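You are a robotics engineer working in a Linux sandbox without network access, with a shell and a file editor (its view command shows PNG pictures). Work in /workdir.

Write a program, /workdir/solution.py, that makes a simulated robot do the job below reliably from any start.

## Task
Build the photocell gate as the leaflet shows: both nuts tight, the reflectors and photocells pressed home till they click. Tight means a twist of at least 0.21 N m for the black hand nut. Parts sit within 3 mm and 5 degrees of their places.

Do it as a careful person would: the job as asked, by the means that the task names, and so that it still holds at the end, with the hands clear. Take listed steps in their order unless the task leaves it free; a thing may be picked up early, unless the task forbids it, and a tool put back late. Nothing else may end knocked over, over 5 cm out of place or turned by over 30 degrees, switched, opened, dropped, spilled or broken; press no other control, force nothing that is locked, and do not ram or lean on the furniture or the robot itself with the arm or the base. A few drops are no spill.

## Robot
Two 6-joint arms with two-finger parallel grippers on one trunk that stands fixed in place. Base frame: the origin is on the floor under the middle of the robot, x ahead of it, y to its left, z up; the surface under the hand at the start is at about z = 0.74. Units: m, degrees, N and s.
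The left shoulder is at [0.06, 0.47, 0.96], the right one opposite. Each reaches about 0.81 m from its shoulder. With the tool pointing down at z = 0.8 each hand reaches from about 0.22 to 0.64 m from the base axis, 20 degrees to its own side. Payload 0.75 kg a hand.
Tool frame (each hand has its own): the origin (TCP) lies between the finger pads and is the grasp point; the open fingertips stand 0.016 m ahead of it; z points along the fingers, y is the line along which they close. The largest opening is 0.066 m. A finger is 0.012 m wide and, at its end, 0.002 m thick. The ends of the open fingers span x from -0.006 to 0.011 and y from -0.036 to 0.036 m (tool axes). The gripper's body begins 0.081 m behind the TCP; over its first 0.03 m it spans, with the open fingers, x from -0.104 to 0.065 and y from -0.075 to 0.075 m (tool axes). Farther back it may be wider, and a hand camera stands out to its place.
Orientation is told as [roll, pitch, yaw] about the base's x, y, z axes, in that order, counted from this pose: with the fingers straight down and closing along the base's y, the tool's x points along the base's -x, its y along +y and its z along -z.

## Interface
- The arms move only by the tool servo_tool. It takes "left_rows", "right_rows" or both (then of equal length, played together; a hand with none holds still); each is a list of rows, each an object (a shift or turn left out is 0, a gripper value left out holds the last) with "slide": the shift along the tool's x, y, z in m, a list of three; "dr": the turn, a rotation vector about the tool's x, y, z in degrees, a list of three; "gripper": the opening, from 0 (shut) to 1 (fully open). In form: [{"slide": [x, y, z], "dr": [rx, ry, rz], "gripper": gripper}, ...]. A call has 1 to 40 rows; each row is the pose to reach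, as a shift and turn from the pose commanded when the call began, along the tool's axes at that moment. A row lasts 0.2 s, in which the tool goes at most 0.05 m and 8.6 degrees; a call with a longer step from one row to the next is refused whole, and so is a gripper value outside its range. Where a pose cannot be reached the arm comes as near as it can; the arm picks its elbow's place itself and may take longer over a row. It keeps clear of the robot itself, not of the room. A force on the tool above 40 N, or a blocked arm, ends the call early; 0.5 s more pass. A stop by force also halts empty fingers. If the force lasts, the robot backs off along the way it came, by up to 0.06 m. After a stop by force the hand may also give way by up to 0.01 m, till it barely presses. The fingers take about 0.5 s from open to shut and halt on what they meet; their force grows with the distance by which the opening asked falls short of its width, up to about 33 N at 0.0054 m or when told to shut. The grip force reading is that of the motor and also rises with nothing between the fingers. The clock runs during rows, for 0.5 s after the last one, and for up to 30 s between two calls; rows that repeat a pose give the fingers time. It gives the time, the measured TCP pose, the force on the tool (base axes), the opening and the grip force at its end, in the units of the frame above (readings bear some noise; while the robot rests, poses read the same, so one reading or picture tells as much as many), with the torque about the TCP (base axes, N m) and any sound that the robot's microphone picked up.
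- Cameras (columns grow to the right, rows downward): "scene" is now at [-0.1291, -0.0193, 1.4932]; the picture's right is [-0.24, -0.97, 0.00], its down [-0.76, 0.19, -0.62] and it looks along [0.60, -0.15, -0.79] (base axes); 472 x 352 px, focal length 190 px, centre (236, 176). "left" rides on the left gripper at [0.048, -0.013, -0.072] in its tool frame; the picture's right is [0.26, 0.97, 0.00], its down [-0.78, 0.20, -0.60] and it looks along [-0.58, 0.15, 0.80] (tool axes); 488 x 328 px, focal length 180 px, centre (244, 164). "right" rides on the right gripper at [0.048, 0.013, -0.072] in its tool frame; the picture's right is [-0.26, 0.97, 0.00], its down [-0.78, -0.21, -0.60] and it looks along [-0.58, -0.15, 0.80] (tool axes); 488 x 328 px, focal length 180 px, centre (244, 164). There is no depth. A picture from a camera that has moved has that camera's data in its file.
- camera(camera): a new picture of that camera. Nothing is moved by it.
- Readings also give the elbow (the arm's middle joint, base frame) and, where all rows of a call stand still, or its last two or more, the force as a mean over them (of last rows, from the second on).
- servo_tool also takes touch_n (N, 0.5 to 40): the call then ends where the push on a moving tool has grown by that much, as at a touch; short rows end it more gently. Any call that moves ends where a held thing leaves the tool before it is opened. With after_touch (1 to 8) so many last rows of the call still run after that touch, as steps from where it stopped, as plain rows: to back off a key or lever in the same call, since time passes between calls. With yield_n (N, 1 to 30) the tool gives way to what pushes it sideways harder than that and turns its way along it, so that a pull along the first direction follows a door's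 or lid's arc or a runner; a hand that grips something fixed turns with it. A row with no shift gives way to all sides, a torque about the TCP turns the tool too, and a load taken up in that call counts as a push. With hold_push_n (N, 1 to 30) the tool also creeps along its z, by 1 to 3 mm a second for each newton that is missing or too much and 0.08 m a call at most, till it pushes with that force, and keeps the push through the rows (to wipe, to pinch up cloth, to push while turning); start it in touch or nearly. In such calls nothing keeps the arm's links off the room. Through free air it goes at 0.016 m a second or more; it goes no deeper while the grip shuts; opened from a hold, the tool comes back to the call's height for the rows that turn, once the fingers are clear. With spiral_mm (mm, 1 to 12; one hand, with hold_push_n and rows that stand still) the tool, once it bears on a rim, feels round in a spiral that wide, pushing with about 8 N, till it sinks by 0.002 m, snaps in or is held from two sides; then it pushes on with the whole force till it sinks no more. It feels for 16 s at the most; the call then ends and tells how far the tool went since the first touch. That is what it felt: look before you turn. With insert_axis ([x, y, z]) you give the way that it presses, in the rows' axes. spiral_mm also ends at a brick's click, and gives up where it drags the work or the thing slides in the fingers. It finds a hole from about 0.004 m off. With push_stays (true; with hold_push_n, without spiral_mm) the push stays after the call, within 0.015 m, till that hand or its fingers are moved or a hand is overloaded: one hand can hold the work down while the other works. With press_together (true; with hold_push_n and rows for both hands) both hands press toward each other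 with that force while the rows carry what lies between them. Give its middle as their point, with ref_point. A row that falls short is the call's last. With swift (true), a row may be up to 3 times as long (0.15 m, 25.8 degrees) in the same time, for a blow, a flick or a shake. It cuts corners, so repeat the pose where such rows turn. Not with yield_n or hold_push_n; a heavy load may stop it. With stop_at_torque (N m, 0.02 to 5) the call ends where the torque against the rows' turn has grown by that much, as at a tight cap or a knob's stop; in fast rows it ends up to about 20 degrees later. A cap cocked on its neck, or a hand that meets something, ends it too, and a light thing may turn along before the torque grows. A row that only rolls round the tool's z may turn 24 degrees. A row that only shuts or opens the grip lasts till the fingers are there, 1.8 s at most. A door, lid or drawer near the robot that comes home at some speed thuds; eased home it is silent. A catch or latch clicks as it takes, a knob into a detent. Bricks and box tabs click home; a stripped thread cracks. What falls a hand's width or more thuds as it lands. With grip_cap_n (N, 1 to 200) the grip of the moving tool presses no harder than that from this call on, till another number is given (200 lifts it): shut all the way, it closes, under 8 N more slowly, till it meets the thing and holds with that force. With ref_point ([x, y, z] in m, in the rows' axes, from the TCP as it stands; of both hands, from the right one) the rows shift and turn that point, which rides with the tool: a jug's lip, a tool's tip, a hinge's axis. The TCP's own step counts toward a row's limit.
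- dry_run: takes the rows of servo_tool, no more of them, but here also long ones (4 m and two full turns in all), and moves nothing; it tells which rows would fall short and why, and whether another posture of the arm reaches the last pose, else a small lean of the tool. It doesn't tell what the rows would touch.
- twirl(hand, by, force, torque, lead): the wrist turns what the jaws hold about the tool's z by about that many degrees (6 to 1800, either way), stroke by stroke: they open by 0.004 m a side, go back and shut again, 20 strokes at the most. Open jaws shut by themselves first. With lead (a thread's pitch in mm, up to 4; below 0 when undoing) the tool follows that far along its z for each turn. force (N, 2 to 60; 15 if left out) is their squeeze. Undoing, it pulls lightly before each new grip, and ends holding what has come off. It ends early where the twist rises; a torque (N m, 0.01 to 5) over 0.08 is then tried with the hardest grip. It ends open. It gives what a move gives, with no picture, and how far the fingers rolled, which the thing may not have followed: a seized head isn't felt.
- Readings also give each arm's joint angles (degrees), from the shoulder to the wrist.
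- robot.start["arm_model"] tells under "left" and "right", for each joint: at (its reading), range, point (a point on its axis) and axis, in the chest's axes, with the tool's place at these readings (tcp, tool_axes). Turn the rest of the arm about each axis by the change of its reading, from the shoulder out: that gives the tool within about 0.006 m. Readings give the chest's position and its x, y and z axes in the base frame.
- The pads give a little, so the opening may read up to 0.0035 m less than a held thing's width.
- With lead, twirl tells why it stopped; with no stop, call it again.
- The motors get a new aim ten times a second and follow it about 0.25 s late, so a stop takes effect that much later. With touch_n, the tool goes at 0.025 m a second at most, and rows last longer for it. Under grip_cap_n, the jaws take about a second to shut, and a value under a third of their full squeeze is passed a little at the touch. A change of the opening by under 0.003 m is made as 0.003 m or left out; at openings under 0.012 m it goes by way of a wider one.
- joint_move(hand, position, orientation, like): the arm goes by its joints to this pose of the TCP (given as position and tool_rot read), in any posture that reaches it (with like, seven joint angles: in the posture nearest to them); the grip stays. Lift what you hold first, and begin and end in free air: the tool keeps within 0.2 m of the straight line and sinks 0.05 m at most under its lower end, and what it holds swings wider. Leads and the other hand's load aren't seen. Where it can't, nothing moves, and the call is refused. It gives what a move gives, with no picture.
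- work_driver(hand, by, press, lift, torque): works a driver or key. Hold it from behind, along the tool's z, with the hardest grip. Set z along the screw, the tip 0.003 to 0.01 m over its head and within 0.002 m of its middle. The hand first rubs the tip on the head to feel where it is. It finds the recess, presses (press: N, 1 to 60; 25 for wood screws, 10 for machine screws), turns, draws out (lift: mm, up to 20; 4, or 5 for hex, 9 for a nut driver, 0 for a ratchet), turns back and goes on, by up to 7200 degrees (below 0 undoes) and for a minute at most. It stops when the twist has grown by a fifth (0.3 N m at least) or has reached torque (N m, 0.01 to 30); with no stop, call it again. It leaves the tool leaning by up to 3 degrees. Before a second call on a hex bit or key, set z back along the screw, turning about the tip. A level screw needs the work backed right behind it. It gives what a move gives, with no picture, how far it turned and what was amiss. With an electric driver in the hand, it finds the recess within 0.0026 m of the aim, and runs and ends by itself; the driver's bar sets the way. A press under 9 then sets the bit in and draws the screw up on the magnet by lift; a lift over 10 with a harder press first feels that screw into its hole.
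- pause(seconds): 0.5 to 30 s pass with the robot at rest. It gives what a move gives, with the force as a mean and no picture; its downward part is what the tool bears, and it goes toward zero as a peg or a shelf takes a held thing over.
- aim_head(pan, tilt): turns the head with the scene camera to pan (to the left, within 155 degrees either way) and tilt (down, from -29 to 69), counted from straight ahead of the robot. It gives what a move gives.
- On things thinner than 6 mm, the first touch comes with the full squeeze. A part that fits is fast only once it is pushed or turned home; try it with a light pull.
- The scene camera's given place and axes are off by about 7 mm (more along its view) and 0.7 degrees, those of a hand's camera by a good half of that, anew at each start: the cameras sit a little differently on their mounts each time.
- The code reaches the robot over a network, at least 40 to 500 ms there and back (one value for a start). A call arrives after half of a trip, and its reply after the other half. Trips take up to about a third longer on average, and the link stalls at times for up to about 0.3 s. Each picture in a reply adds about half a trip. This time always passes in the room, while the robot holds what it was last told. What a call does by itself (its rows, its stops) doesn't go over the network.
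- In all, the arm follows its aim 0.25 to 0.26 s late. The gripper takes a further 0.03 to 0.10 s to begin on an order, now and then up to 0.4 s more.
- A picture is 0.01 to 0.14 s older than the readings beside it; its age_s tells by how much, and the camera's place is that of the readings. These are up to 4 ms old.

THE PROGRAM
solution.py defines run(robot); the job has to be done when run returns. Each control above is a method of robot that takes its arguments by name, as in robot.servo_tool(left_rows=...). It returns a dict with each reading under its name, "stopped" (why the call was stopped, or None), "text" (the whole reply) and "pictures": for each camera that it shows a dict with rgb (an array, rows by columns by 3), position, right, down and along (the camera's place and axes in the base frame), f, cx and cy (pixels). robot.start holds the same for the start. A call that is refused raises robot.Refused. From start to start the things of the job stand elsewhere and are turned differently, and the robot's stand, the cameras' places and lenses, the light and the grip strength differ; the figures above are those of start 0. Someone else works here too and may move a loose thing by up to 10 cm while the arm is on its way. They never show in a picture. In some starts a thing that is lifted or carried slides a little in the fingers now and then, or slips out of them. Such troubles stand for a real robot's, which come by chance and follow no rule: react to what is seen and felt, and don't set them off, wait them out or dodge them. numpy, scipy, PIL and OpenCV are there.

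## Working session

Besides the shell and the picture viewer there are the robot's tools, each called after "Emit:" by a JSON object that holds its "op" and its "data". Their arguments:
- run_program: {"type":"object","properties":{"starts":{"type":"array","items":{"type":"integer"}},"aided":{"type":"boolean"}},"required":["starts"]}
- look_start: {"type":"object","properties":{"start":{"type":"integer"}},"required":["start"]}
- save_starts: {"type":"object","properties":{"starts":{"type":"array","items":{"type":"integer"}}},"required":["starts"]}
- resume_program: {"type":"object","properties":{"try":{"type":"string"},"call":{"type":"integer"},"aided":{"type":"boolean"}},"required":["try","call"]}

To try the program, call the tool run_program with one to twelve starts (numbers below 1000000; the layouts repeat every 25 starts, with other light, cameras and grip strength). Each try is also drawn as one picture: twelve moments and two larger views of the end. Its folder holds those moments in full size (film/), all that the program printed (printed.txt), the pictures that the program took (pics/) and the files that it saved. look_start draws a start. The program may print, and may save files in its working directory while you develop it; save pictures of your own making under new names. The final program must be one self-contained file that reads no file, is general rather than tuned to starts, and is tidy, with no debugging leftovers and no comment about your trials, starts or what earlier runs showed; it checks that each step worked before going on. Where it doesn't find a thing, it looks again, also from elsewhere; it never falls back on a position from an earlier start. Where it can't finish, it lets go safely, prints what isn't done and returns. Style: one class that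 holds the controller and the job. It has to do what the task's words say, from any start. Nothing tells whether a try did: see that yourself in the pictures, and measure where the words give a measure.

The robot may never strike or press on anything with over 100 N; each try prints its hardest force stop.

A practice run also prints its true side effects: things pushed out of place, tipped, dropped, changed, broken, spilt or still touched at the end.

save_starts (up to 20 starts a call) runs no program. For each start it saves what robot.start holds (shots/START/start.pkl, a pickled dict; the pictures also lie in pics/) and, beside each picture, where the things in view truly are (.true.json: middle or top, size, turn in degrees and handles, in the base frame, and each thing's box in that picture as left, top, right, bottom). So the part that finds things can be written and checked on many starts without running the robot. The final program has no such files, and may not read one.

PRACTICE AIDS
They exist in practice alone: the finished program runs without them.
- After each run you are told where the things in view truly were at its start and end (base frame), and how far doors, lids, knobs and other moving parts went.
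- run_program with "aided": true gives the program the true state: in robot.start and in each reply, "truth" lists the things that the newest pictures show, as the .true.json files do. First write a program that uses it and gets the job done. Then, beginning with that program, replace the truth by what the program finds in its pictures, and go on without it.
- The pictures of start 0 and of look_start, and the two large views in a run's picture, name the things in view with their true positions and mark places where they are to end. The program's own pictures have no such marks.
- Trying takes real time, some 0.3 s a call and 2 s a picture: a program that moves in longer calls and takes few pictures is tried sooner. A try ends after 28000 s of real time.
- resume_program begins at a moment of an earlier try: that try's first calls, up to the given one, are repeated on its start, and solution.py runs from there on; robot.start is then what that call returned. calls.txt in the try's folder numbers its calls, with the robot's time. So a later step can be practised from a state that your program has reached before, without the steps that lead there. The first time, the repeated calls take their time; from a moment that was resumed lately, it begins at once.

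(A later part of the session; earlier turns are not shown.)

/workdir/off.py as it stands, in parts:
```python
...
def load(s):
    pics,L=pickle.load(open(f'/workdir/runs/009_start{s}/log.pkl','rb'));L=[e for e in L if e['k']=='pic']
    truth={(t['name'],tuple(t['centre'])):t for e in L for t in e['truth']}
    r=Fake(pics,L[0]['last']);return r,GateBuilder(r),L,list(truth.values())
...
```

Emit:
{"op": "run_program", "data": {"starts": [1012,1013,1014,1015,1016,1017,1018,1019,1020,1021,1022,1023], "aided": false}}

```text
start 1012: the program ran to its end; ended at 1775 s after 784 calls; force stops 0; side effects: none; picture: runs/036_start1012/film.png
truly, at the start (base frame, m): gate base middle [0.392, 0.091, 0.759], turned -55.0 degrees; gate post middle [0.56, 0.296, 0.816], turned -90.0 degrees; guide block middle [0.629, 0.252, 0.755], turned 110.0 degrees; gate post middle [0.56, 0.244, 0.816], turned -90.0 degrees; guide block middle [0.562, 0.41, 0.755], turned 97.0 degrees; cross bar middle [0.58, 0.035, 0.747], turned -90.0 degrees; black hand nut middle [0.227, -0.122, 0.748], turned -126.0 degrees; black hand nut middle [0.311, -0.114, 0.748], turned -67.0 degrees; barrel photocell middle [0.459, -0.15, 0.783], turned -15.0 degrees; reflector middle [0.597, -0.389, 0.747], turned -111.0 degrees; barrel photocell middle [0.294, -0.311, 0.783], turned -2.0 degrees; reflector middle [0.397, -0.089, 0.747], turned 77.0 degrees; barrel photocell middle [0.642, -0.032, 0.783], turned -105.0 degrees; reflector middle [0.635, -0.17, 0.747], turned -133.0 degrees
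truly, at the end (base frame, m): gate base middle [0.343, 0.302, 0.759], turned -77.0 degrees; gate post middle [0.317, 0.407, 0.825], turned -79.0 degrees; guide block middle [0.368, 0.197, 0.793], turned 101.0 degrees; gate post middle [0.368, 0.197, 0.826], turned -79.0 degrees; guide block middle [0.318, 0.407, 0.793], turned 102.0 degrees; cross bar middle [0.342, 0.302, 0.875], turned -76.0 degrees; black hand nut middle [0.317, 0.407, 0.891], turned 178.0 degrees; black hand nut middle [0.367, 0.196, 0.891], turned -72.0 degrees; barrel photocell middle [0.354, 0.251, 0.886], turned 32.0 degrees; reflector middle [0.331, 0.353, 0.761], turned -37.0 degrees; barrel photocell middle [0.329, 0.352, 0.886], turned 67.0 degrees; reflector middle [0.355, 0.251, 0.761], turned 120.0 degrees; barrel photocell middle [0.341, 0.302, 0.886], turned -62.0 degrees; reflector middle [0.343, 0.302, 0.761], turned -44.0 degrees
Setback: the fingers did not close well on the photocell
The gate is built.

start 1013: the program ran to its end; ended at 1619 s after 778 calls; force stops 0; side effects: none; picture: runs/036_start1013/film.png
truly, at the start (base frame, m): gate base middle [0.482, -0.007, 0.759], turned -86.0 degrees; gate post middle [0.56, 0.296, 0.816], turned -90.0 degrees; guide block middle [0.299, 0.234, 0.755], turned 145.0 degrees; gate post middle [0.56, 0.244, 0.816], turned -90.0 degrees; guide block middle [0.568, 0.392, 0.755], turned -26.0 degrees; cross bar middle [0.578, 0.073, 0.747], turned -90.0 degrees; black hand nut middle [0.644, -0.057, 0.748], turned -27.0 degrees; black hand nut middle [0.495, -0.219, 0.748], turned -99.0 degrees; barrel photocell middle [0.621, -0.156, 0.783], turned -47.0 degrees; reflector middle [0.55, -0.249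, 0.747], turned 110.0 degrees; barrel photocell middle [0.423, -0.285, 0.783], turned 103.0 degrees; reflector middle [0.336, -0.106, 0.747], turned -74.0 degrees; barrel photocell middle [0.395, 0.068, 0.783], turned -124.0 degrees; reflector middle [0.361, -0.251, 0.747], turned -85.0 degrees
truly, at the end (base frame, m): gate base middle [0.387, 0.348, 0.759], turned -75.0 degrees; gate post middle [0.359, 0.453, 0.825], turned -78.0 degrees; guide block middle [0.414, 0.244, 0.793], turned -78.0 degrees; gate post middle [0.414, 0.244, 0.825], turned -78.0 degrees; guide block middle [0.359, 0.453, 0.793], turned -78.0 degrees; cross bar middle [0.386, 0.349, 0.875], turned -75.0 degrees; black hand nut middle [0.359, 0.453, 0.891], turned -32.0 degrees; black hand nut middle [0.414, 0.244, 0.891], turned -62.0 degrees; barrel photocell middle [0.373, 0.399, 0.885], turned -1.0 degrees; reflector middle [0.373, 0.399, 0.761], turned -158.0 degrees; barrel photocell middle [0.386, 0.349, 0.885], turned 179.0 degrees; reflector middle [0.4, 0.298, 0.761], turned -58.0 degrees; barrel photocell middle [0.399, 0.298, 0.885], turned -106.0 degrees; reflector middle [0.387, 0.348, 0.761], turned -26.0 degrees
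Setback: the photocell slipped out of the fingers
Setback: the photocell does not lie as it seemed to
The gate is built.

start 1014: the program ran to its end; ended at 1837 s after 699 calls; force stops 0; side effects: none; picture: runs/036_start1014/film.png
truly, at the start (base frame, m): gate base middle [0.472, 0.033, 0.759], turned -91.0 degrees; gate post middle [0.56, 0.296, 0.816], turned -90.0 degrees; guide block middle [0.347, -0.008, 0.755], turned -157.0 degrees; gate post middle [0.56, 0.244, 0.816], turned -90.0 degrees; guide block middle [0.471, 0.419, 0.755], turned -72.0 degrees; cross bar middle [0.595, 0.053, 0.747], turned 77.0 degrees; black hand nut middle [0.388, -0.154, 0.748], turned -20.0 degrees; black hand nut middle [0.55, -0.387, 0.748], turned 50.0 degrees; barrel photocell middle [0.468, -0.153, 0.783], turned -145.0 degrees; barrel photocell middle [0.374, -0.083, 0.783], turned 131.0 degrees; reflector middle [0.527, -0.143, 0.747], turned 62.0 degrees; barrel photocell middle [0.471, -0.353, 0.783], turned 157.0 degrees; reflector middle [0.679, -0.321, 0.747], turned -11.0 degrees
truly, at the end (base frame, m): gate base middle [0.352, 0.336, 0.759], turned -70.0 degrees; gate post middle [0.316, 0.438, 0.825], turned -72.0 degrees; guide block middle [0.389, 0.235, 0.793], turned -72.0 degrees; gate post middle [0.389, 0.235, 0.825], turned -72.0 degrees; guide block middle [0.316, 0.438, 0.793], turned -72.0 degrees; cross bar middle [0.352, 0.337, 0.875], turned -70.0 degrees; black hand nut middle [0.389, 0.235, 0.891], turned 3.0 degrees; black hand nut middle [0.316, 0.438, 0.891], turned 64.0 degrees; barrel photocell middle [0.352, 0.337, 0.885], turned -81.0 degrees; reflector middle [0.335, 0.385, 0.761], turned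 -50.0 degrees; barrel photocell middle [0.369, 0.288, 0.885], turned -177.0 degrees; reflector middle [0.37, 0.288, 0.761], turned -174.0 degrees; barrel photocell middle [0.334, 0.386, 0.885], turned -125.0 degrees; reflector middle [0.352, 0.336, 0.761], turned 55.0 degrees
The gate is built.

start 1015: the program ran to its end; ended at 1709 s after 713 calls; force stops 0; side effects: none; picture: runs/036_start1015/film.png
truly, at the start (base frame, m): gate base middle [0.331, 0.11, 0.759], turned 94.0 degrees; gate post middle [0.56, 0.296, 0.816], turned -90.0 degrees; guide block middle [0.425, 0.232, 0.755], turned 159.0 degrees; gate post middle [0.56, 0.244, 0.816], turned -90.0 degrees; guide block middle [0.485, 0.268, 0.755], turned -177.0 degrees; cross bar middle [0.527, 0.071, 0.747], turned 95.0 degrees; black hand nut middle [0.489, -0.098, 0.748], turned 78.0 degrees; black hand nut middle [0.48, -0.383, 0.748], turned -103.0 degrees; barrel photocell middle [0.51, -0.243, 0.783], turned -117.0 degrees; reflector middle [0.445, -0.04, 0.747], turned 143.0 degrees; barrel photocell middle [0.492, -0.317, 0.783], turned 66.0 degrees; reflector middle [0.605, -0.013, 0.747], turned -96.0 degrees; barrel photocell middle [0.449, -0.17, 0.783], turned 32.0 degrees; reflector middle [0.674, -0.369, 0.747], turned -38.0 degrees; leaflet middle [0.76, 0.156, 0.873], turned -88.0 degrees
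truly, at the end (base frame, m): gate base middle [0.324, 0.27, 0.759], turned 92.0 degrees; gate post middle [0.319, 0.378, 0.826], turned -89.0 degrees; guide block middle [0.329, 0.162, 0.793], turned -89.0 degrees; gate post middle [0.328, 0.163, 0.826], turned -89.0 degrees; guide block middle [0.319, 0.378, 0.793], turned -90.0 degrees; cross bar middle [0.322, 0.27, 0.875], turned 92.0 degrees; black hand nut middle [0.327, 0.163, 0.891], turned 62.0 degrees; black hand nut middle [0.318, 0.378, 0.891], turned -131.0 degrees; barrel photocell middle [0.322, 0.27, 0.886], turned -59.0 degrees; reflector middle [0.327, 0.218, 0.761], turned 174.0 degrees; barrel photocell middle [0.32, 0.322, 0.886], turned 138.0 degrees; reflector middle [0.324, 0.27, 0.761], turned -76.0 degrees; barrel photocell middle [0.324, 0.218, 0.886], turned 63.0 degrees; reflector middle [0.322, 0.322, 0.761], turned 39.0 degrees
The gate is built.

start 1016: the program ran to its end; ended at 1764 s after 733 calls; force stops 0; side effects: none; picture: runs/036_start1016/film.png
truly, at the start (base frame, m): gate base middle [0.451, -0.018, 0.759], turned -96.0 degrees; gate post middle [0.56, 0.296, 0.816], turned -90.0 degrees; guide block middle [0.367, 0.264, 0.755], turned 71.0 degrees; gate post middle [0.56, 0.244, 0.816], turned -90.0 degrees; guide block middle [0.45, 0.356, 0.755], turned 116.0 degrees; cross bar middle [0.618, 0.037, 0.747], turned -86.0 degrees; black hand nut middle [0.554, -0.392, 0.748], turned -92.0 degrees; black hand nut middle [0.292, -0.253, 0.748], turned 66.0 degrees; barrel photocell middle [0.496, -0.297, 0.783], turned -39.0 degrees; reflector middle [0.321, 0.031, 0.747], turned -71.0 degrees; barrel photocell middle [0.661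, -0.276, 0.783], turned 118.0 degrees; reflector middle [0.495, -0.205, 0.747], turned 1.0 degrees; barrel photocell middle [0.282, -0.124, 0.783], turned 26.0 degrees; reflector middle [0.389, -0.267, 0.747], turned 53.0 degrees
truly, at the end (base frame, m): gate base middle [0.362, 0.343, 0.759], turned -78.0 degrees; gate post middle [0.338, 0.448, 0.826], turned -79.0 degrees; guide block middle [0.339, 0.448, 0.793], turned 101.0 degrees; gate post middle [0.383, 0.237, 0.826], turned -79.0 degrees; guide block middle [0.384, 0.237, 0.793], turned 101.0 degrees; cross bar middle [0.359, 0.342, 0.875], turned -78.0 degrees; black hand nut middle [0.337, 0.447, 0.891], turned -71.0 degrees; black hand nut middle [0.382, 0.237, 0.891], turned 55.0 degrees; barrel photocell middle [0.359, 0.342, 0.886], turned 27.0 degrees; reflector middle [0.373, 0.292, 0.761], turned -45.0 degrees; barrel photocell middle [0.348, 0.393, 0.886], turned -156.0 degrees; reflector middle [0.351, 0.393, 0.761], turned 71.0 degrees; barrel photocell middle [0.369, 0.291, 0.886], turned 48.0 degrees; reflector middle [0.362, 0.343, 0.761], turned 128.0 degrees
The gate is built.

start 1017: the program ran to its end; ended at 1860 s after 818 calls; force stops 0; side effects: none; picture: runs/036_start1017/film.png
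truly, at the start (base frame, m): gate base middle [0.418, -0.085, 0.759], turned -167.0 degrees; gate post middle [0.61, 0.296, 0.816], turned -90.0 degrees; guide block middle [0.485, 0.34, 0.755], turned 115.0 degrees; gate post middle [0.61, 0.244, 0.816], turned -90.0 degrees; guide block middle [0.467, 0.083, 0.755], turned 60.0 degrees; cross bar middle [0.636, 0.043, 0.747], turned -74.0 degrees; black hand nut middle [0.529, -0.277, 0.748], turned -131.0 degrees; black hand nut middle [0.582, -0.385, 0.748], turned -149.0 degrees; barrel photocell middle [0.778, -0.302, 0.783], turned -24.0 degrees; reflector middle [0.416, -0.272, 0.747], turned 86.0 degrees; barrel photocell middle [0.674, -0.38, 0.783], turned 150.0 degrees; reflector middle [0.58, -0.2, 0.747], turned 17.0 degrees; barrel photocell middle [0.672, -0.284, 0.783], turned -150.0 degrees; reflector middle [0.511, 0.178, 0.747], turned 11.0 degrees
truly, at the end (base frame, m): gate base middle [0.318, 0.251, 0.759], turned 111.0 degrees; gate post middle [0.28, 0.351, 0.825], turned -162.0 degrees; guide block middle [0.356, 0.15, 0.793], turned 109.0 degrees; guide block middle [0.28, 0.351, 0.793], turned 110.0 degrees; cross bar middle [0.319, 0.25, 0.875], turned -69.0 degrees; black hand nut middle [0.357, 0.15, 0.891], turned -111.0 degrees; black hand nut middle [0.28, 0.351, 0.891], turned -112.0 degrees; barrel photocell middle [0.3, 0.299, 0.885], turned 6.0 degrees; reflector middle [0.318, 0.251, 0.761], turned 132.0 degrees; barrel photocell middle [0.319, 0.25, 0.885], turned -133.0 degrees; reflector middle [0.3, 0.299, 0.761], turned 80.0 degrees; barrel photocell middle [0.337, 0.201, 0.885], turned -72.0 degrees; reflector middle [0.337, 0.202, 0.761], turned -1.0 degrees
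The gate is built.

start 1018: the program ran to its end; ended at 1737 s after 785 calls; force stops 0; side effects: none; picture: runs/036_start1018/film.png
truly, at the start (base frame, m): gate base middle [0.374, 0.063, 0.759], turned -152.0 degrees; gate post middle [0.56, 0.296, 0.816], turned -90.0 degrees; guide block middle [0.411, 0.313, 0.755], turned 39.0 degrees; gate post middle [0.56, 0.244, 0.816], turned -90.0 degrees; guide block middle [0.474, -0.144, 0.755], turned 116.0 degrees; cross bar middle [0.58, 0.035, 0.747], turned -90.0 degrees; black hand nut middle [0.478, -0.074, 0.748], turned 164.0 degrees; black hand nut middle [0.412, -0.233, 0.748], turned -129.0 degrees; barrel photocell middle [0.48, -0.246, 0.783], turned -90.0 degrees; reflector middle [0.643, -0.059, 0.747], turned 87.0 degrees; barrel photocell middle [0.679, -0.185, 0.783], turned -23.0 degrees; barrel photocell middle [0.539, -0.206, 0.783], turned -5.0 degrees; reflector middle [0.484, -0.3, 0.747], turned -108.0 degrees
truly, at the end (base frame, m): gate base middle [0.338, 0.285, 0.759], turned -96.0 degrees; gate post middle [0.327, 0.178, 0.825], turned -98.0 degrees; guide block middle [0.349, 0.392, 0.793], turned 82.0 degrees; gate post middle [0.348, 0.392, 0.825], turned -8.0 degrees; guide block middle [0.327, 0.177, 0.793], turned -98.0 degrees; cross bar middle [0.337, 0.285, 0.875], turned -96.0 degrees; black hand nut middle [0.348, 0.392, 0.891], turned 127.0 degrees; black hand nut middle [0.326, 0.178, 0.891], turned -138.0 degrees; barrel photocell middle [0.342, 0.336, 0.886], turned -24.0 degrees; reflector middle [0.338, 0.285, 0.761], turned 127.0 degrees; barrel photocell middle [0.332, 0.233, 0.886], turned 17.0 degrees; reflector middle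 [0.333, 0.233, 0.761], turned 135.0 degrees; barrel photocell middle [0.337, 0.285, 0.886], turned 59.0 degrees; reflector middle [0.343, 0.336, 0.761], turned -85.0 degrees
The gate is built.

start 1019: the program ran to its end; ended at 1515 s after 714 calls; force stops 0; side effects: none; picture: runs/036_start1019/film.png
truly, at the start (base frame, m): gate base middle [0.391, 0.102, 0.759], turned 178.0 degrees; gate post middle [0.56, 0.296, 0.816], turned -90.0 degrees; guide block middle [0.399, 0.217, 0.755], turned 73.0 degrees; gate post middle [0.56, 0.244, 0.816], turned -90.0 degrees; guide block middle [0.432, 0.307, 0.755], turned -43.0 degrees; cross bar middle [0.6, 0.053, 0.747], turned -106.0 degrees; black hand nut middle [0.419, -0.327, 0.748], turned -72.0 degrees; black hand nut middle [0.475, -0.231, 0.748], turned -34.0 degrees; barrel photocell middle [0.412, -0.017, 0.783], turned -102.0 degrees; reflector middle [0.5, -0.014, 0.747], turned 134.0 degrees; barrel photocell middle [0.441, -0.1, 0.783], turned 14.0 degrees; reflector middle [0.354, 0.013, 0.747], turned -106.0 degrees; barrel photocell middle [0.628, -0.172, 0.783], turned 170.0 degrees; reflector middle [0.499, -0.343, 0.747], turned 4.0 degrees
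truly, at the end (base frame, m): gate base middle [0.371, 0.272, 0.759], turned -121.0 degrees; gate post middle [0.316, 0.179, 0.825], turned -123.0 degrees; guide block middle [0.426, 0.365, 0.793], turned 57.0 degrees; gate post middle [0.426, 0.365, 0.825], turned -33.0 degrees; guide block middle [0.316, 0.179, 0.793], turned -123.0 degrees; cross bar middle [0.371, 0.272, 0.875], turned 60.0 degrees; black hand nut middle [0.316, 0.179, 0.891], turned -129.0 degrees; black hand nut middle [0.426, 0.365, 0.891], turned 33.0 degrees; barrel photocell middle [0.398, 0.317, 0.885], turned -60.0 degrees; reflector middle [0.371, 0.272, 0.761], turned 176.0 degrees; barrel photocell middle [0.371, 0.272, 0.885], turned 45.0 degrees; reflector middle [0.397, 0.317, 0.761], turned -77.0 degrees; barrel photocell middle [0.345, 0.227, 0.885], turned -152.0 degrees; reflector middle [0.345, 0.228, 0.761], turned 76.0 degrees
Setback: the block is not where it was
Setback: the block is not where it was
The gate is built.

start 1020: the program ran to its end; ended at 1703 s after 757 calls; force stops 0; side effects: none; picture: runs/036_start1020/film.png
truly, at the start (base frame, m): gate base middle [0.357, 0.027, 0.759], turned 82.0 degrees; gate post middle [0.56, 0.296, 0.816], turned -90.0 degrees; guide block middle [0.404, 0.247, 0.755], turned 106.0 degrees; gate post middle [0.56, 0.244, 0.816], turned -90.0 degrees; guide block middle [0.384, 0.343, 0.755], turned -90.0 degrees; cross bar middle [0.493, 0.091, 0.747], turned 86.0 degrees; black hand nut middle [0.526, -0.1, 0.748], turned 166.0 degrees; black hand nut middle [0.546, -0.223, 0.748], turned -50.0 degrees; barrel photocell middle [0.372, -0.199, 0.783], turned 0.0 degrees; barrel photocell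 middle [0.653, -0.23, 0.783], turned 142.0 degrees; reflector middle [0.482, -0.311, 0.747], turned -50.0 degrees; barrel photocell middle [0.611, -0.032, 0.783], turned 150.0 degrees
truly, at the end (base frame, m): gate base middle [0.322, 0.276, 0.759], turned 94.0 degrees; gate post middle [0.313, 0.384, 0.826], turned -88.0 degrees; guide block middle [0.313, 0.383, 0.793], turned 93.0 degrees; gate post middle [0.329, 0.168, 0.826], turned -87.0 degrees; guide block middle [0.33, 0.168, 0.793], turned -87.0 degrees; cross bar middle [0.321, 0.276, 0.875], turned 94.0 degrees; black hand nut middle [0.329, 0.167, 0.891], turned 139.0 degrees; black hand nut middle [0.312, 0.384, 0.891], turned -27.0 degrees; barrel photocell middle [0.325, 0.224, 0.886], turned 36.0 degrees; reflector middle [0.318, 0.328, 0.761], turned -37.0 degrees; barrel photocell middle [0.317, 0.327, 0.886], turned -134.0 degrees; reflector middle [0.326, 0.224, 0.761], turned 14.0 degrees; barrel photocell middle [0.321, 0.276, 0.886], turned 171.0 degrees; reflector middle [0.322, 0.276, 0.761], turned -50.0 degrees
The gate is built.

start 1021: the program ran to its end; ended at 1613 s after 717 calls; force stops 0; side effects: none; picture: runs/036_start1021/film.png
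truly, at the start (base frame, m): gate base middle [0.424, 0.091, 0.759], turned -10.0 degrees; gate post middle [0.56, 0.296, 0.816], turned -90.0 degrees; guide block middle [0.402, 0.278, 0.755], turned 100.0 degrees; gate post middle [0.56, 0.244, 0.816], turned -90.0 degrees; guide block middle [0.393, 0.374, 0.755], turned 32.0 degrees; cross bar middle [0.344, -0.241, 0.747], turned 80.0 degrees; black hand nut middle [0.639, -0.273, 0.748], turned 170.0 degrees; black hand nut middle [0.507, -0.134, 0.748], turned -119.0 degrees; barrel photocell middle [0.624, -0.026, 0.783], turned 118.0 degrees; reflector middle [0.458, -0.032, 0.747], turned 139.0 degrees; barrel photocell middle [0.415, -0.296, 0.783], turned -154.0 degrees; reflector middle [0.443, -0.366, 0.747], turned 86.0 degrees; barrel photocell middle [0.485, -0.191, 0.783], turned -13.0 degrees; reflector middle [0.428, -0.171, 0.747], turned 92.0 degrees
truly, at the end (base frame, m): gate base middle [0.355, 0.208, 0.759], turned -56.0 degrees; gate post middle [0.295, 0.298, 0.825], turned -149.0 degrees; guide block middle [0.295, 0.298, 0.793], turned 122.0 degrees; gate post middle [0.415, 0.119, 0.825], turned -58.0 degrees; guide block middle [0.415, 0.118, 0.793], turned 122.0 degrees; cross bar middle [0.355, 0.208, 0.875], turned 124.0 degrees; black hand nut middle [0.295, 0.298, 0.891], turned -145.0 degrees; black hand nut middle [0.415, 0.119, 0.891], turned -117.0 degrees; barrel photocell middle [0.326, 0.251, 0.885], turned 154.0 degrees; reflector middle [0.384, 0.165, 0.761], turned 174.0 degrees; barrel photocell middle [0.355, 0.208, 0.885], turned -104.0 degrees; reflector middle [0.326, 0.252, 0.761], turned 151.0 degrees; barrel photocell middle [0.384, 0.164, 0.885],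 turned 34.0 degrees; reflector middle [0.355, 0.208, 0.761], turned 156.0 degrees
Setback: the base does not lie as it seemed to
The gate is built.

start 1022: the program ran to its end; ended at 1625 s after 774 calls; force stops 0; side effects: none; picture: runs/036_start1022/film.png
truly, at the start (base frame, m): gate base middle [0.484, 0.057, 0.759], turned -100.0 degrees; gate post middle [0.56, 0.296, 0.816], turned -90.0 degrees; guide block middle [0.634, 0.096, 0.755], turned -13.0 degrees; gate post middle [0.56, 0.244, 0.816], turned -90.0 degrees; guide block middle [0.403, 0.337, 0.755], turned -10.0 degrees; cross bar middle [0.58, 0.035, 0.747], turned -90.0 degrees; black hand nut middle [0.251, -0.162, 0.748], turned -176.0 degrees; black hand nut middle [0.67, -0.314, 0.748], turned -81.0 degrees; barrel photocell middle [0.324, -0.059, 0.783], turned 154.0 degrees; reflector middle [0.595, -0.381, 0.747], turned -55.0 degrees; barrel photocell middle [0.46, -0.2, 0.783], turned 139.0 degrees; reflector middle [0.25, -0.012, 0.747], turned -150.0 degrees; barrel photocell middle [0.53, -0.258, 0.783], turned 68.0 degrees; reflector middle [0.396, -0.357, 0.747], turned -137.0 degrees
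truly, at the end (base frame, m): gate base middle [0.354, 0.34, 0.759], turned -74.0 degrees; gate post middle [0.382, 0.237, 0.825], turned -166.0 degrees; guide block middle [0.324, 0.444, 0.793], turned 103.0 degrees; gate post middle [0.324, 0.444, 0.826], turned -77.0 degrees; guide block middle [0.383, 0.237, 0.793], turned 104.0 degrees; cross bar middle [0.352, 0.34, 0.875], turned -74.0 degrees; black hand nut middle [0.381, 0.236, 0.891], turned -120.0 degrees; black hand nut middle [0.323, 0.444, 0.891], turned -71.0 degrees; barrel photocell middle [0.366, 0.29, 0.886], turned -174.0 degrees; reflector middle [0.34, 0.39, 0.761], turned 21.0 degrees; barrel photocell middle [0.352, 0.34, 0.886], turned -164.0 degrees; reflector middle [0.368, 0.29, 0.761], turned 145.0 degrees; barrel photocell middle [0.338, 0.39, 0.886], turned 147.0 degrees; reflector middle [0.354, 0.34, 0.761], turned -58.0 degrees
Setback: the post slipped out of the fingers
Setback: the post does not lie as it seemed to
Setback: the post does not lie as it seemed to
Setback: the post does not lie as it seemed to
Setback: the post does not lie as it seemed to
The gate is built.

start 1023: the program ran to its end; ended at 1465 s after 703 calls; force stops 0; side effects: none; picture: runs/036_start1023/film.png
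truly, at the start (base frame, m): gate base middle [0.383, 0.113, 0.759], turned 9.0 degrees; gate post middle [0.56, 0.296, 0.816], turned -90.0 degrees; guide block middle [0.591, 0.411, 0.755], turned -19.0 degrees; gate post middle [0.56, 0.244, 0.816], turned -90.0 degrees; guide block middle [0.266, 0.309, 0.755], turned -75.0 degrees; cross bar middle [0.576, 0.082, 0.747], turned -90.0 degrees; black hand nut middle [0.371, -0.094, 0.748], turned 167.0 degrees; black hand nut middle [0.667, -0.164, 0.748], turned -163.0 degrees; barrel photocell middle [0.631, 0.112, 0.783], turned -129.0 degrees; reflector middle [0.433, -0.352, 0.747], turned -37.0 degrees; barrel photocell middle [0.459, -0.262, 0.783], turned -110.0 degrees; reflector middle [0.476, -0.068, 0.747], turned 120.0 degrees; barrel photocell middle [0.527, -0.22, 0.783], turned -105.0 degrees; reflector middle [0.528, -0.158, 0.747], turned -48.0 degrees
truly, at the end (base frame, m): gate base middle [0.369, 0.267, 0.759], turned 61.0 degrees; gate post middle [0.316, 0.173, 0.825], turned -122.0 degrees; guide block middle [0.316, 0.172, 0.793], turned -122.0 degrees; gate post middle [0.421, 0.361, 0.825], turned -32.0 degrees; guide block middle [0.421, 0.361, 0.793], turned -122.0 degrees; cross bar middle [0.369, 0.267, 0.875], turned -119.0 degrees; black hand nut middle [0.421, 0.361, 0.891], turned -75.0 degrees; black hand nut middle [0.316, 0.173, 0.891], turned -121.0 degrees; barrel photocell middle [0.343, 0.222, 0.885], turned -145.0 degrees; reflector middle [0.343, 0.221, 0.761], turned 23.0 degrees; barrel photocell middle [0.394, 0.313, 0.885], turned -47.0 degrees; reflector middle [0.394, 0.312, 0.761], turned 165.0 degrees; barrel photocell middle [0.369, 0.267, 0.885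], turned -44.0 degrees; reflector middle [0.369, 0.267, 0.761], turned 73.0 degrees
The gate is built.
```

```bash
cd /workdir && cat lean2.py; cat src/z_dev.py | cut -c1-260; ls runs/036_start1016 runs/035_start137
```

```text
import pickle,sys,glob,re,numpy as np
def replies(d):
    with open(d+'/replies.pkl','rb') as f:
        while True:
            try: yield pickle.load(f)
            except EOFError: return
def lean(T):
    g=lambda k:[p for n,p,y in T if k in n]
    y=np.radians([y for n,p,y in T if 'base' in n][0]);v=np.array([-np.sin(y),np.cos(y),0]);v*=np.sign(v[0]);b=g('base')[0]
    top=g('bar')+g('nut')+g('photoc');low=g('base')+g('reflec')
    if len(top)<6: return None
    return (np.mean(top,0)-(np.mean(low,0) if len(low)==4 else b))@v*1e3
out={}
for l in open('e031.txt'):
    out['031_'+l[:4]]=lean([(n.strip(),np.array(eval(p)),float(y)) for n,p,y in re.findall(r'([a-z ]+) middle (\[.*?\]), turned (-?[\d.]+)',l)])
for d in sorted(sum([glob.glob(f'runs/{r}_*') for r in sys.argv[1:]],[])):
    last={}
    C=[r['truth'] for name,k,r in replies(d) if name=='camera']
    T=[(t['name'],np.array(t['centre']),t['yaw']) for t in C[-1]]
    if any('base' in t[0] for t in T): out[d[5:].replace('start','')]=lean(T)
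v=sorted((x,k) for k,x in out.items() if x is not None)
print(len(v),' '.join(f'{k}:{x:.1f}' for x,k in v))

# ---------------------------------------------------------------- development harness
import os,pickle,time,traceback
np.set_printoptions(linewidth=220,suppress=True,precision=1)
NAME={'gate base':'base','gate post':'post','guide block':'block','cross bar':'bar','black hand nut':'nut','barrel photocell':'photocell','reflector':'reflector','leaflet':'leaflet'}
LOG=None
def log(*a):
    global LOG
    LOG=LOG or open('log.txt','w');print(*a,file=LOG,flush=True)
class Tap:
    def __init__(s,robot): s.r=robot;s.Refused=robot.Refused;s.start=robot.start;s.n=0;s.most=1500;s.log=open('replies.pkl','wb');s.truth=[];pickle.dump(('start',{},robot.start),s.log)
    def __getattr__(s,name):
        def f(**k):
            if s.n>s.most: raise Enough()
            s.n+=1;r=getattr(s.r,name)(**k);pickle.dump((name,k,r),s.log);s.log.flush()
            if name=='camera': s.truth=r.get('truth',[]);s.rgb=r['pictures'][k['camera']]['rgb']
            else:
                x=[l for l in r['text'].split('\n') if not (l.startswith('stops so far') and 'stopped' not in r['text']) and not l.startswith(('time','left_','right_','chest','head pan','left joints','right joints','truth'))]
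                if x: log(f'  [{s.n}] {name}:',' | '.join(x)[:400])
            return r
        return f
def slim(g):
    d={k:v for k,v in g.__dict__.items() if k not in('robot','survey')};sh=[t.shape for t in g.things]
    for t in g.things: t.shape=None
    b=pickle.dumps(d)
    for t,x in zip(g.things,sh): t.shape=x
    return b
_init=Setback.__init__
def _noted(s,*a): _init(s,*a);log('SETBACK',*a)
Setback.__init__=_noted
def draw(g,view,rgb,scale=2):
    m=cv2.resize(rgb[...,::-1],None,fx=scale,fy=scale,interpolation=cv2.INTER_CUBIC);L=[]
    for t,pose,e in g.outlines(view,g.things):
        col=(255,255,0) if g.fits(t.fit) else (255,0,255)
        for u in e.pixels: cv2.circle(m,tuple(int(round(((a+.5)*scale-.5)*16)) for a in u),8,col,-1,cv2.LINE_AA,4)
        L.append((e.pixels.mean(0)*scale,t))
    flip=view.camera!='scene'
    if flip: m=m[::-1,::-1].copy()
    for u,t in L:
        if flip: u=np.array(m.shape[1::-1])-u
        if t.fit: cv2.putText(m,f'{t.kind[:3]} {t.fit.match*100:.0f} {t.fit.fill*100:.0f}',(int(u[0])+8,int(u[1])+25),0,.4,(0,255,255),1,cv2.LINE_AA)
    cv2.putText(m,f'{g.robot.n} {view.camera}',(5,20),0,.6,(0,255,255),2)
    return m
def P(p): return '(%.0f,%.0f,%.0f y%.0f t%.0f)'%(*p[:3,3]*1e3,heading(p[:3,0]),angle(p[:3,2],Z))
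class Dev(GateBuilder):
    def say(s,*a): log(f'[{s.robot.n} {s.reading["time"]:.0f}s]',*a)
    def look(s,camera):
        os.makedirs('states',exist_ok=True);open(f'states/{s.robot.n+1}.pkl','wb').write(slim(s));v=super().look(camera);open(f'states/{s.robot.n}a.pkl','wb').write(slim(s));os.makedirs('seen',exist_ok=True);cv2.imwrite(f'seen/{s.robot.n:04d}.jpg',draw(s,v,s.r
    def true(s,kind,near):
        "true foot of the thing of a kind nearest to a point, in the true base's frame"
        T=s.robot.truth;b=[t for t in T if t['name']=='gate base'];c=[t for t in T if NAME[t['name']]==kind]
        if not b or not c: return ''
        t=min(c,key=lambda t:norm(np.array(t['centre'])-near));yaw=b[0]['yaw']+180*(abs(wrap(b[0]['yaw']-heading(s.base.local[:3,0])))>90)
        return f"TRUE {apply(inverse(frame([*b[0]['centre'][:2],TABLE])@turn(Z,yaw)),t['centre'])*1e3} tilt {t['tilt']} yaw {wrap(t['yaw']-yaw,90):.0f}"
    def est(s,t):
        p=inverse(s.pose(s.base))@s.pose(t);return f"{t.kind} est {apply(p,t.shape.middle)*1e3} z-axis {p[:2,2]/DEG} yaw {wrap(heading(p[:3,0]),90):.1f}"+(f' fit {t.fit.match:.2f} {t.fit.fill:.2f} {t.fit.share:.2f} ' if t.fit else ' unseen ')+s.true(t.kind,s.m
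    def pick(s,hand,thing,grasp):
        s.say('pick',hand,thing.kind,P(s.pose(thing)),'lean %.0f'%angle((s.pose(thing)@grasp)[:3,2],-Z));super().pick(hand,thing,grasp)
        s.say('  holds %.1f'%(s.opening(hand)*1e3),'in hand off',untwist(frame(-PAD)@thing.local@grasp@frame(PAD))/np.repeat([MM,DEG],3),thing.fit and '%.2f %.2f'%(thing.fit.match,thing.fit.fill))
    def put_down(s,hand,pose):
        t=s.held(hand);super().put_down(hand,pose);s.say('  put at',P(pose),'now',P(s.pose(t)),t.fit and '%.2f %.2f'%(t.fit.match,t.fit.fill))
    def plan_tow(s,thing,trouble):
        p=super().plan_tow(thing,trouble);s.say('tow',thing.kind,P(thing.local),'%.1f'%trouble(thing.local),p and (p[0],P(p[2][-1]),[t.kind for t in p[3]]));return p
    def settle(s,hand,goal,point,tol):
        n=s.robot.n;m0=apply(goal,point)-apply(s.tool(hand),point);r=super().settle(hand,goal,point,tol)
        if tol<1e-3 or s.robot.n-n>3: s.say('    settle',s.robot.n-n,m0*1e3,'->',(apply(goal,point)-apply(s.tool(hand),point))*1e3)
        return r
    def command(s,hand,steps,opening=None,**o):
        q0=s.joints(hand);a0=s.aim[hand];r=super().command(hand,steps,opening,**o)
        with open('moves.pkl','ab') as f: pickle.dump((s.robot.n,hand,q0,a0,np.array(steps),s.joints(hand),s.reading[hand+'_ft_force'],s.reading[hand+'_torque'],s.aim_known[hand],getattr(s.held(hand),'kind',None)),f)
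        return r
    def bear(s,hand,point,forces,shifts=((0,0),)):
        p0=apply(s.tool(hand),point);r=super().bear(hand,point,forces,shifts);t=s.held(hand)
        s.say('    bear',forces[-1],'w %.0f'%(np.ptp(np.array(shifts)[:,0])*500),'moved',(apply(s.tool(hand),point)-p0)*1e3,'foot',apply(inverse(s.pose(s.base))@s.tool(hand),point)*1e3,s.reading[hand+'_ft_force']);return r
    def fit(s,kind,place):
        s.call('pause',seconds=.5);s.checkpoint(f'{kind}{place}_{s.robot.n}');r=super().fit(kind,place);s.say('DONE',kind,place);return r
    def line_up(s,thing,place,entry,shift):
        r=super().line_up(thing,place,entry,shift);s.say('  lined up',shift[:2]*1e3,s.est(thing));return r
    def feel_in(s,thing,touch):
        r=super().feel_in(thing,touch);s.say('  feel_in',r,'sunk %.1f'%(s.sunk(thing,touch)*1e3));return r
    def press_home(s,thing,touch):
        r=super().press_home(thing,touch);s.say('  press_home',r,'sunk %.1f'%(s.sunk(thing,touch)*1e3));return r
    def accept(s,thing,place):
        s.say('  accept?',s.est(thing));super().accept(thing,place)
    def reach_round(s,nut,point):
        super().reach_round(nut,point);s.say('  round',s.est(nut))
    def twist_felt(s,d):
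        r=super().twist_felt(d);s.tw=getattr(s,'tw',[])+[(r,round(s.opening('left')*1e3,1))];return r
    def tighten(s,nut):
        s.tw=[];r=super().tighten(nut);s.say('  TIGHT %.2f'%r,s.tw,'grip',s.reading['left_grasp_force']);return r
    def search(s):
        s.say('search',s.missing());super().search();s.say('searched',s.missing(),s.stock())
    def survey(s):
        r=super().survey();s.say('survey',s.missing(),s.stock());return r
    def stock(s): return ' '.join(f'{t.kind[:3]}{P(s.pose(t))}t{t.trust}' for t in s.things if t.seat is None and t.kind not in FIXED)
    def inspect_load(s,hand):
        t=s.held(hand);a=t.local;n=s.robot.n;r=super().inspect_load(hand);d=untwist(frame(-PAD)@t.local@inverse(a)@frame(PAD))/np.repeat([MM,DEG],3)
        if norm(d[:3])>1.5 or norm(d[3:])>2.5 or s.robot.n-n>1: s.say('  SLID',t.kind,d,s.robot.n-n,t.fit and '%.2f %.2f'%(t.fit.match,t.fit.fill))
        return r
    def checkpoint(s,name):
        pickle.dump((s.robot.n,pickle.loads(slim(s))),open(f'ck_{name}.pkl','wb'));s.say('checkpoint',name)
def restore(robot):
    import glob
    for f in sorted(glob.glob('/workdir/runs/*/ck_*.pkl'))[::-1]:
        n,d=pickle.load(open(f,'rb'))
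        if 'last_seen' in d and abs(d['reading']['time']-robot.start['time'])<.3 and norm(np.subtract(d['reading']['left_position'],robot.start['left_position']))<1e-3:
            g=Dev.__new__(Dev);g.__dict__=d;g.robot=Tap(robot);g.robot.n=n;print('restored',f);g.steps=d.get('steps') or [x for x in STEPS if not g.fitted(*x)]
            for t in g.things: t.shape=MODELS['empty stand' if t.kind=='stand' else t.kind]
            return g
def begin(robot):
    cv2.setNumThreads(1)
    return restore(robot) if robot.start['time']>1 else Dev(Tap(robot))
class Enough(BaseException): pass
def carry_on(g):
    try:
        g.build();g.finish();g.say('LEFT',g.steps);print('LEFT',g.steps,g.robot.n,'calls','cpu %.0f'%time.process_time())
    except Enough: print('CUT OFF',g.steps)
    except Exception: traceback.print_exc(file=__import__('sys').stdout)
def run(robot):
    g=begin(robot)
    if robot.start['time']>1: g.survey=lambda:None
    carry_on(g)
runs/035_start137:
calls.txt
ck_bar0_344.pkl
ck_block-108_295.pkl
ck_block108_320.pkl
ck_nut-108_403.pkl
ck_nut108_547.pkl
ck_photocell-52_668.pkl
ck_photocell0_713.pkl
ck_photocell52_764.pkl
ck_post-108_238.pkl
ck_post108_268.pkl
ck_reflector-52_102.pkl
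ck_reflector0_146.pkl
ck_reflector52_190.pkl
film
film.png
log.txt
moves.pkl
pics
printed.txt
replies.pkl
seen
solution.py
states

runs/036_start1016:
calls.txt
film
film.png
pics
printed.txt
solution.py
```

View /workdir/runs/036_start1016/film.png

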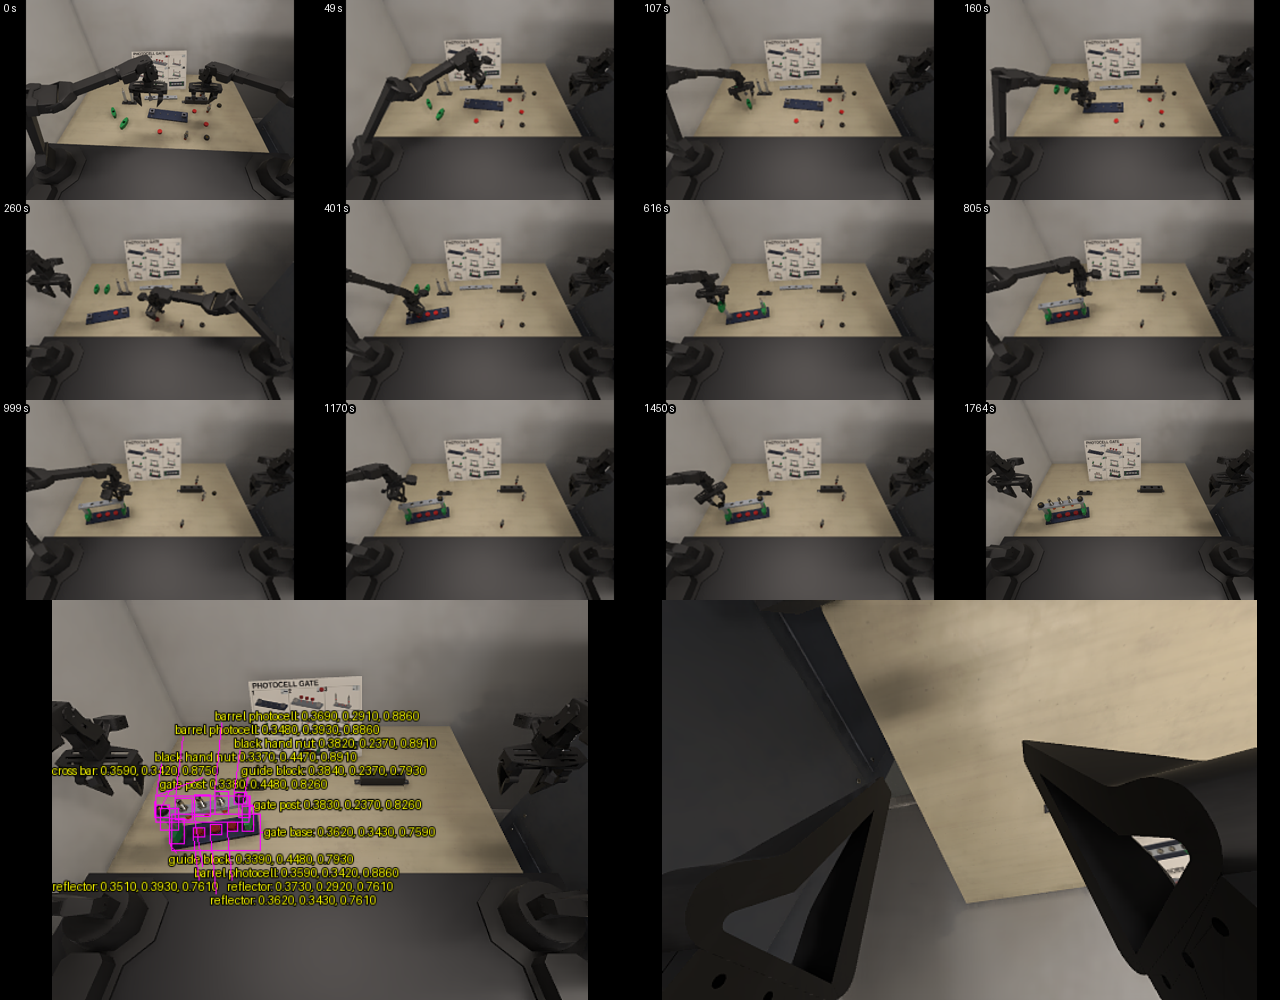

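```bash
cd /workdir && cat > lean3.py <<'E'
"lean of the gate (top against base, across / along) through a run, from the truth"
import pickle,sys,glob,re,numpy as np
def replies(d):
    with open(d+'/replies.pkl','rb') as f:
        while True:
            try: yield pickle.load(f)
            except EOFError: return
def lean(T):
    g=lambda k,z0,z1:[t for t in T if k in t['name'] and z0<t['centre'][2]<z1]
    b=g('base',0,1);bar=g('bar',.87,.88)
    bar=[t for t in bar if t['name']=='cross bar']
    if not b or not bar: return None
    y=np.radians(b[0]['yaw']);v=np.array([-np.sin(y),np.cos(y),0]);v*=np.sign(v[0]);u=np.array([-v[1],v[0],0])
    top=bar+[t for t in g('nut',.889,.91)+g('photoc',.884,.887) if abs((np.array(t['centre'])-b[0]['centre'])@v)<.006]
    low=b+g('reflec',.76,.762)
    P=lambda L:np.mean([t['centre'] for t in L],0)
    posts=sorted(g('post',.82,.83),key=lambda t:np.array(t['centre'])@u)
    return (P(top)-P(low))@v*1e3,(np.array(bar[0]['centre'])-b[0]['centre'])@u*1e3,[((t['yaw']-b[0]['yaw']+45)%90-45,t['tilt']) for t in posts]
if __name__=='__main__':
  for d in sorted(sum([glob.glob(f'runs/{r}*') for r in sys.argv[1:]],[])):
    ck=sorted((int(f.split('_')[-1][:-4]),f.split('ck_')[1].split('_')[0]) for f in glob.glob(d+'/ck_*.pkl'))
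    ck=[c for c in ck if c[1].startswith(('nut','photo'))]+[(10**6,'end')]
    last=None;out=[]
    for n,(name,k,r) in enumerate(replies(d)):
        while ck and n>=ck[0][0]:
            out.append(f'{ck[0][1][:2]}:'+('%.1f'%last[0] if last else '?'));ck.pop(0)
        if name=='camera' and r.get('truth'): last=lean(r['truth']) or last
    if last: print(d[5:],' '.join(out),'END %.1f along %.1f'%last[:2],last[2])
E
python3 lean3.py 033 034 035
```

```text
033_start1001 nu:-1.0 nu:0.2 ph:-1.0 ph:-1.7 ph:-1.6 END -1.7 along -0.1 [(-2.0, 1), (-2.0, 1)]
033_start120 nu:-1.0 nu:0.1 ph:-1.0 ph:-1.0 ph:-1.0 END -1.2 along -0.1 [(-2.0, 1), (-2.0, 1)]
033_start121 nu:-0.6 nu:0.0 ph:-0.2 ph:-0.0 ph:-0.1 ph:-0.1 END -0.3 along -0.8 [(-3.0, 0), (-3.0, 0)]
033_start122 nu:0.9 nu:0.3 ph:0.1 ph:-0.1 ph:-0.3 END -0.1 along 0.0 [(-1.0, 0), (-2.0, 0)]
033_start123 nu:-0.1 nu:-0.2 ph:-1.1 ph:-0.1 ph:0.0 END 0.3 along -0.9 [(-2.0, 0), (-2.0, 0)]
033_start124 nu:0.8 nu:0.6 ph:0.3 ph:0.1 ph:-0.2 END -0.7 along -0.8 [(-3.0, 1), (-2.0, 1)]
033_start125 nu:-0.8 nu:0.2 ph:-0.1 ph:0.3 ph:0.2 END 0.2 along 0.0 [(-2.0, 0), (-2.0, 0)]
033_start127 nu:-0.4 nu:-0.8 ph:-0.4 ph:-0.4 ph:-0.4 END -0.4 along 0.3 [(-2.0, 0), (-3.0, 0)]
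033_start128 nu:-1.1 nu:0.4 ph:0.0 ph:0.2 ph:0.2 END 0.2 along 0.0 [(-2.0, 0), (-1.0, 0)]
033_start129 nu:-0.6 nu:0.2 ph:1.5 ph:-0.8 ph:-1.0 END -1.1 along -0.5 [(-2.0, 1), (-3.0, 1)]
033_start130 nu:0.4 nu:-0.3 ph:0.2 ph:0.3 ph:0.2 END 0.3 along 0.0 [(-2.0, 0), (-3.0, 0)]
033_start131 nu:0.0 nu:-0.7 ph:-0.5 ph:-0.4 ph:-0.5 END -0.5 along 0.1 [(-3.0, 0), (-3.0, 0)]
034_start144 nu:-0.7 nu:-0.3 ph:-0.2 ph:-0.7 ph:-0.7 END -0.6 along 0.8 [(-3.0, 0), (-2.0, 0)]
034_start145 nu:0.3 nu:-0.6 ph:0.6 ph:-0.7 ph:-1.5 END -1.8 along 0.8 [(-2.0, 1), (-3.0, 1)]
034_start146 nu:-0.8 nu:-0.8 ph:-0.7 ph:-0.7 ph:-0.7 END -0.5 along -0.8 [(-3.0, 0), (-3.0, 0)]
034_start147 nu:-0.9 nu:-0.0 ph:-0.6 ph:-0.6 ph:-1.5 END -1.4 along -0.5 [(-2.0, 1), (-3.0, 1)]
034_start148 nu:-0.4 nu:-0.4 ph:0.1 ph:0.0 ph:0.0 END 0.2 along 0.0 [(-2.0, 0), (-1.0, 0)]
034_start149 nu:-1.2 nu:-0.3 ph:-0.3 ph:-0.3 ph:-0.4 END -0.3 along 0.5 [(-3.0, 0), (-3.0, 0)]
034_start150 nu:-0.9 nu:-0.6 ph:0.2 ph:0.0 ph:0.1 END 0.2 along 0.0 [(-2.0, 0), (-3.0, 0)]
034_start151 nu:-0.0 nu:0.5 ph:0.3 ph:-0.0 ph:0.2 ph:0.2 END 0.2 along 0.0 [(-3.0, 0), (-3.0, 0)]
034_start152 nu:-0.7 nu:-0.7 nu:-0.4 ph:-0.4 ph:-0.4 ph:-0.5 END -0.6 along 0.3 [(-3.0, 0), (-3.0, 0)]
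034_start153 nu:-0.5 nu:0.0 ph:0.1 ph:0.0 ph:-0.0 END 0.0 along 0.0 [(-3.0, 0), (-2.0, 0)]
034_start154 nu:-0.5 nu:-0.4 ph:0.1 ph:-0.1 ph:-0.0 END 0.1 along 0.0 [(-3.0, 0), (-2.0, 0)]
034_start156 nu:-0.9 nu:-1.0 ph:-0.3 ph:-0.3 ph:-0.6 END -0.1 along 1.0 [(-2.0, 0), (-3.0, 0)]
035_start132 nu:-0.8 nu:0.1 ph:0.1 ph:0.5 ph:0.5 END 0.6 along 1.0 [(-3.0, 0), (-3.0, 0)]
035_start133 nu:0.1 nu:0.0 ph:-0.0 ph:-0.4 ph:-0.4 END 0.0 along 0.0 [(-2.0, 0), (-3.0, 0)]
035_start134 nu:-0.6 nu:-0.5 ph:-0.7 ph:-0.9 ph:-0.9 END 0.2 along 0.0 [(-2.0, 0), (-3.0, 0)]
035_start135 nu:-0.0 nu:0.4 ph:-0.0 ph:-0.3 ph:-0.4 END -0.5 along 0.0 [(-3.0, 0), (-3.0, 0)]
035_start136 nu:-0.6 nu:-0.5 ph:0.3 ph:-0.8 ph:-0.7 ph:-0.7 END -0.9 along 0.3 [(-3.0, 0), (-3.0, 0)]
035_start137 nu:-0.7 nu:-1.0 ph:1.4 ph:-0.9 ph:-0.9 END -2.0 along -0.4 [(-2.0, 1), (-2.0, 1)]
035_start138 nu:-1.2 nu:0.0 ph:0.1 ph:0.1 ph:0.1 END 0.1 along 1.0 [(-3.0, 0), (-3.0, 0)]
035_start139 nu:-1.3 nu:-0.6 ph:0.1 ph:-1.1 ph:-1.2 END -1.2 along -0.7 [(-3.0, 1), (-2.0, 1)]
035_start140 nu:-0.8 nu:-0.3 ph:0.1 ph:-0.0 ph:0.2 END 0.1 along 1.0 [(-2.0, 0), (-3.0, 0)]
035_start141 nu:-0.8 nu:-0.8 nu:0.2 ph:0.0 ph:0.0 ph:0.1 END -0.1 along 0.0 [(-3.0, 0), (-3.0, 0)]
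035_start142 nu:-0.5 nu:0.3 ph:0.6 ph:0.6 ph:0.6 END 0.7 along -0.4 [(-3.0, 0), (-3.0, 0)]
035_start143 nu:-0.9 nu:-0.3 ph:-0.4 ph:-1.8 ph:-1.8 END -1.3 along -0.1 [(-2.0, 1), (-2.0, 1)]
```

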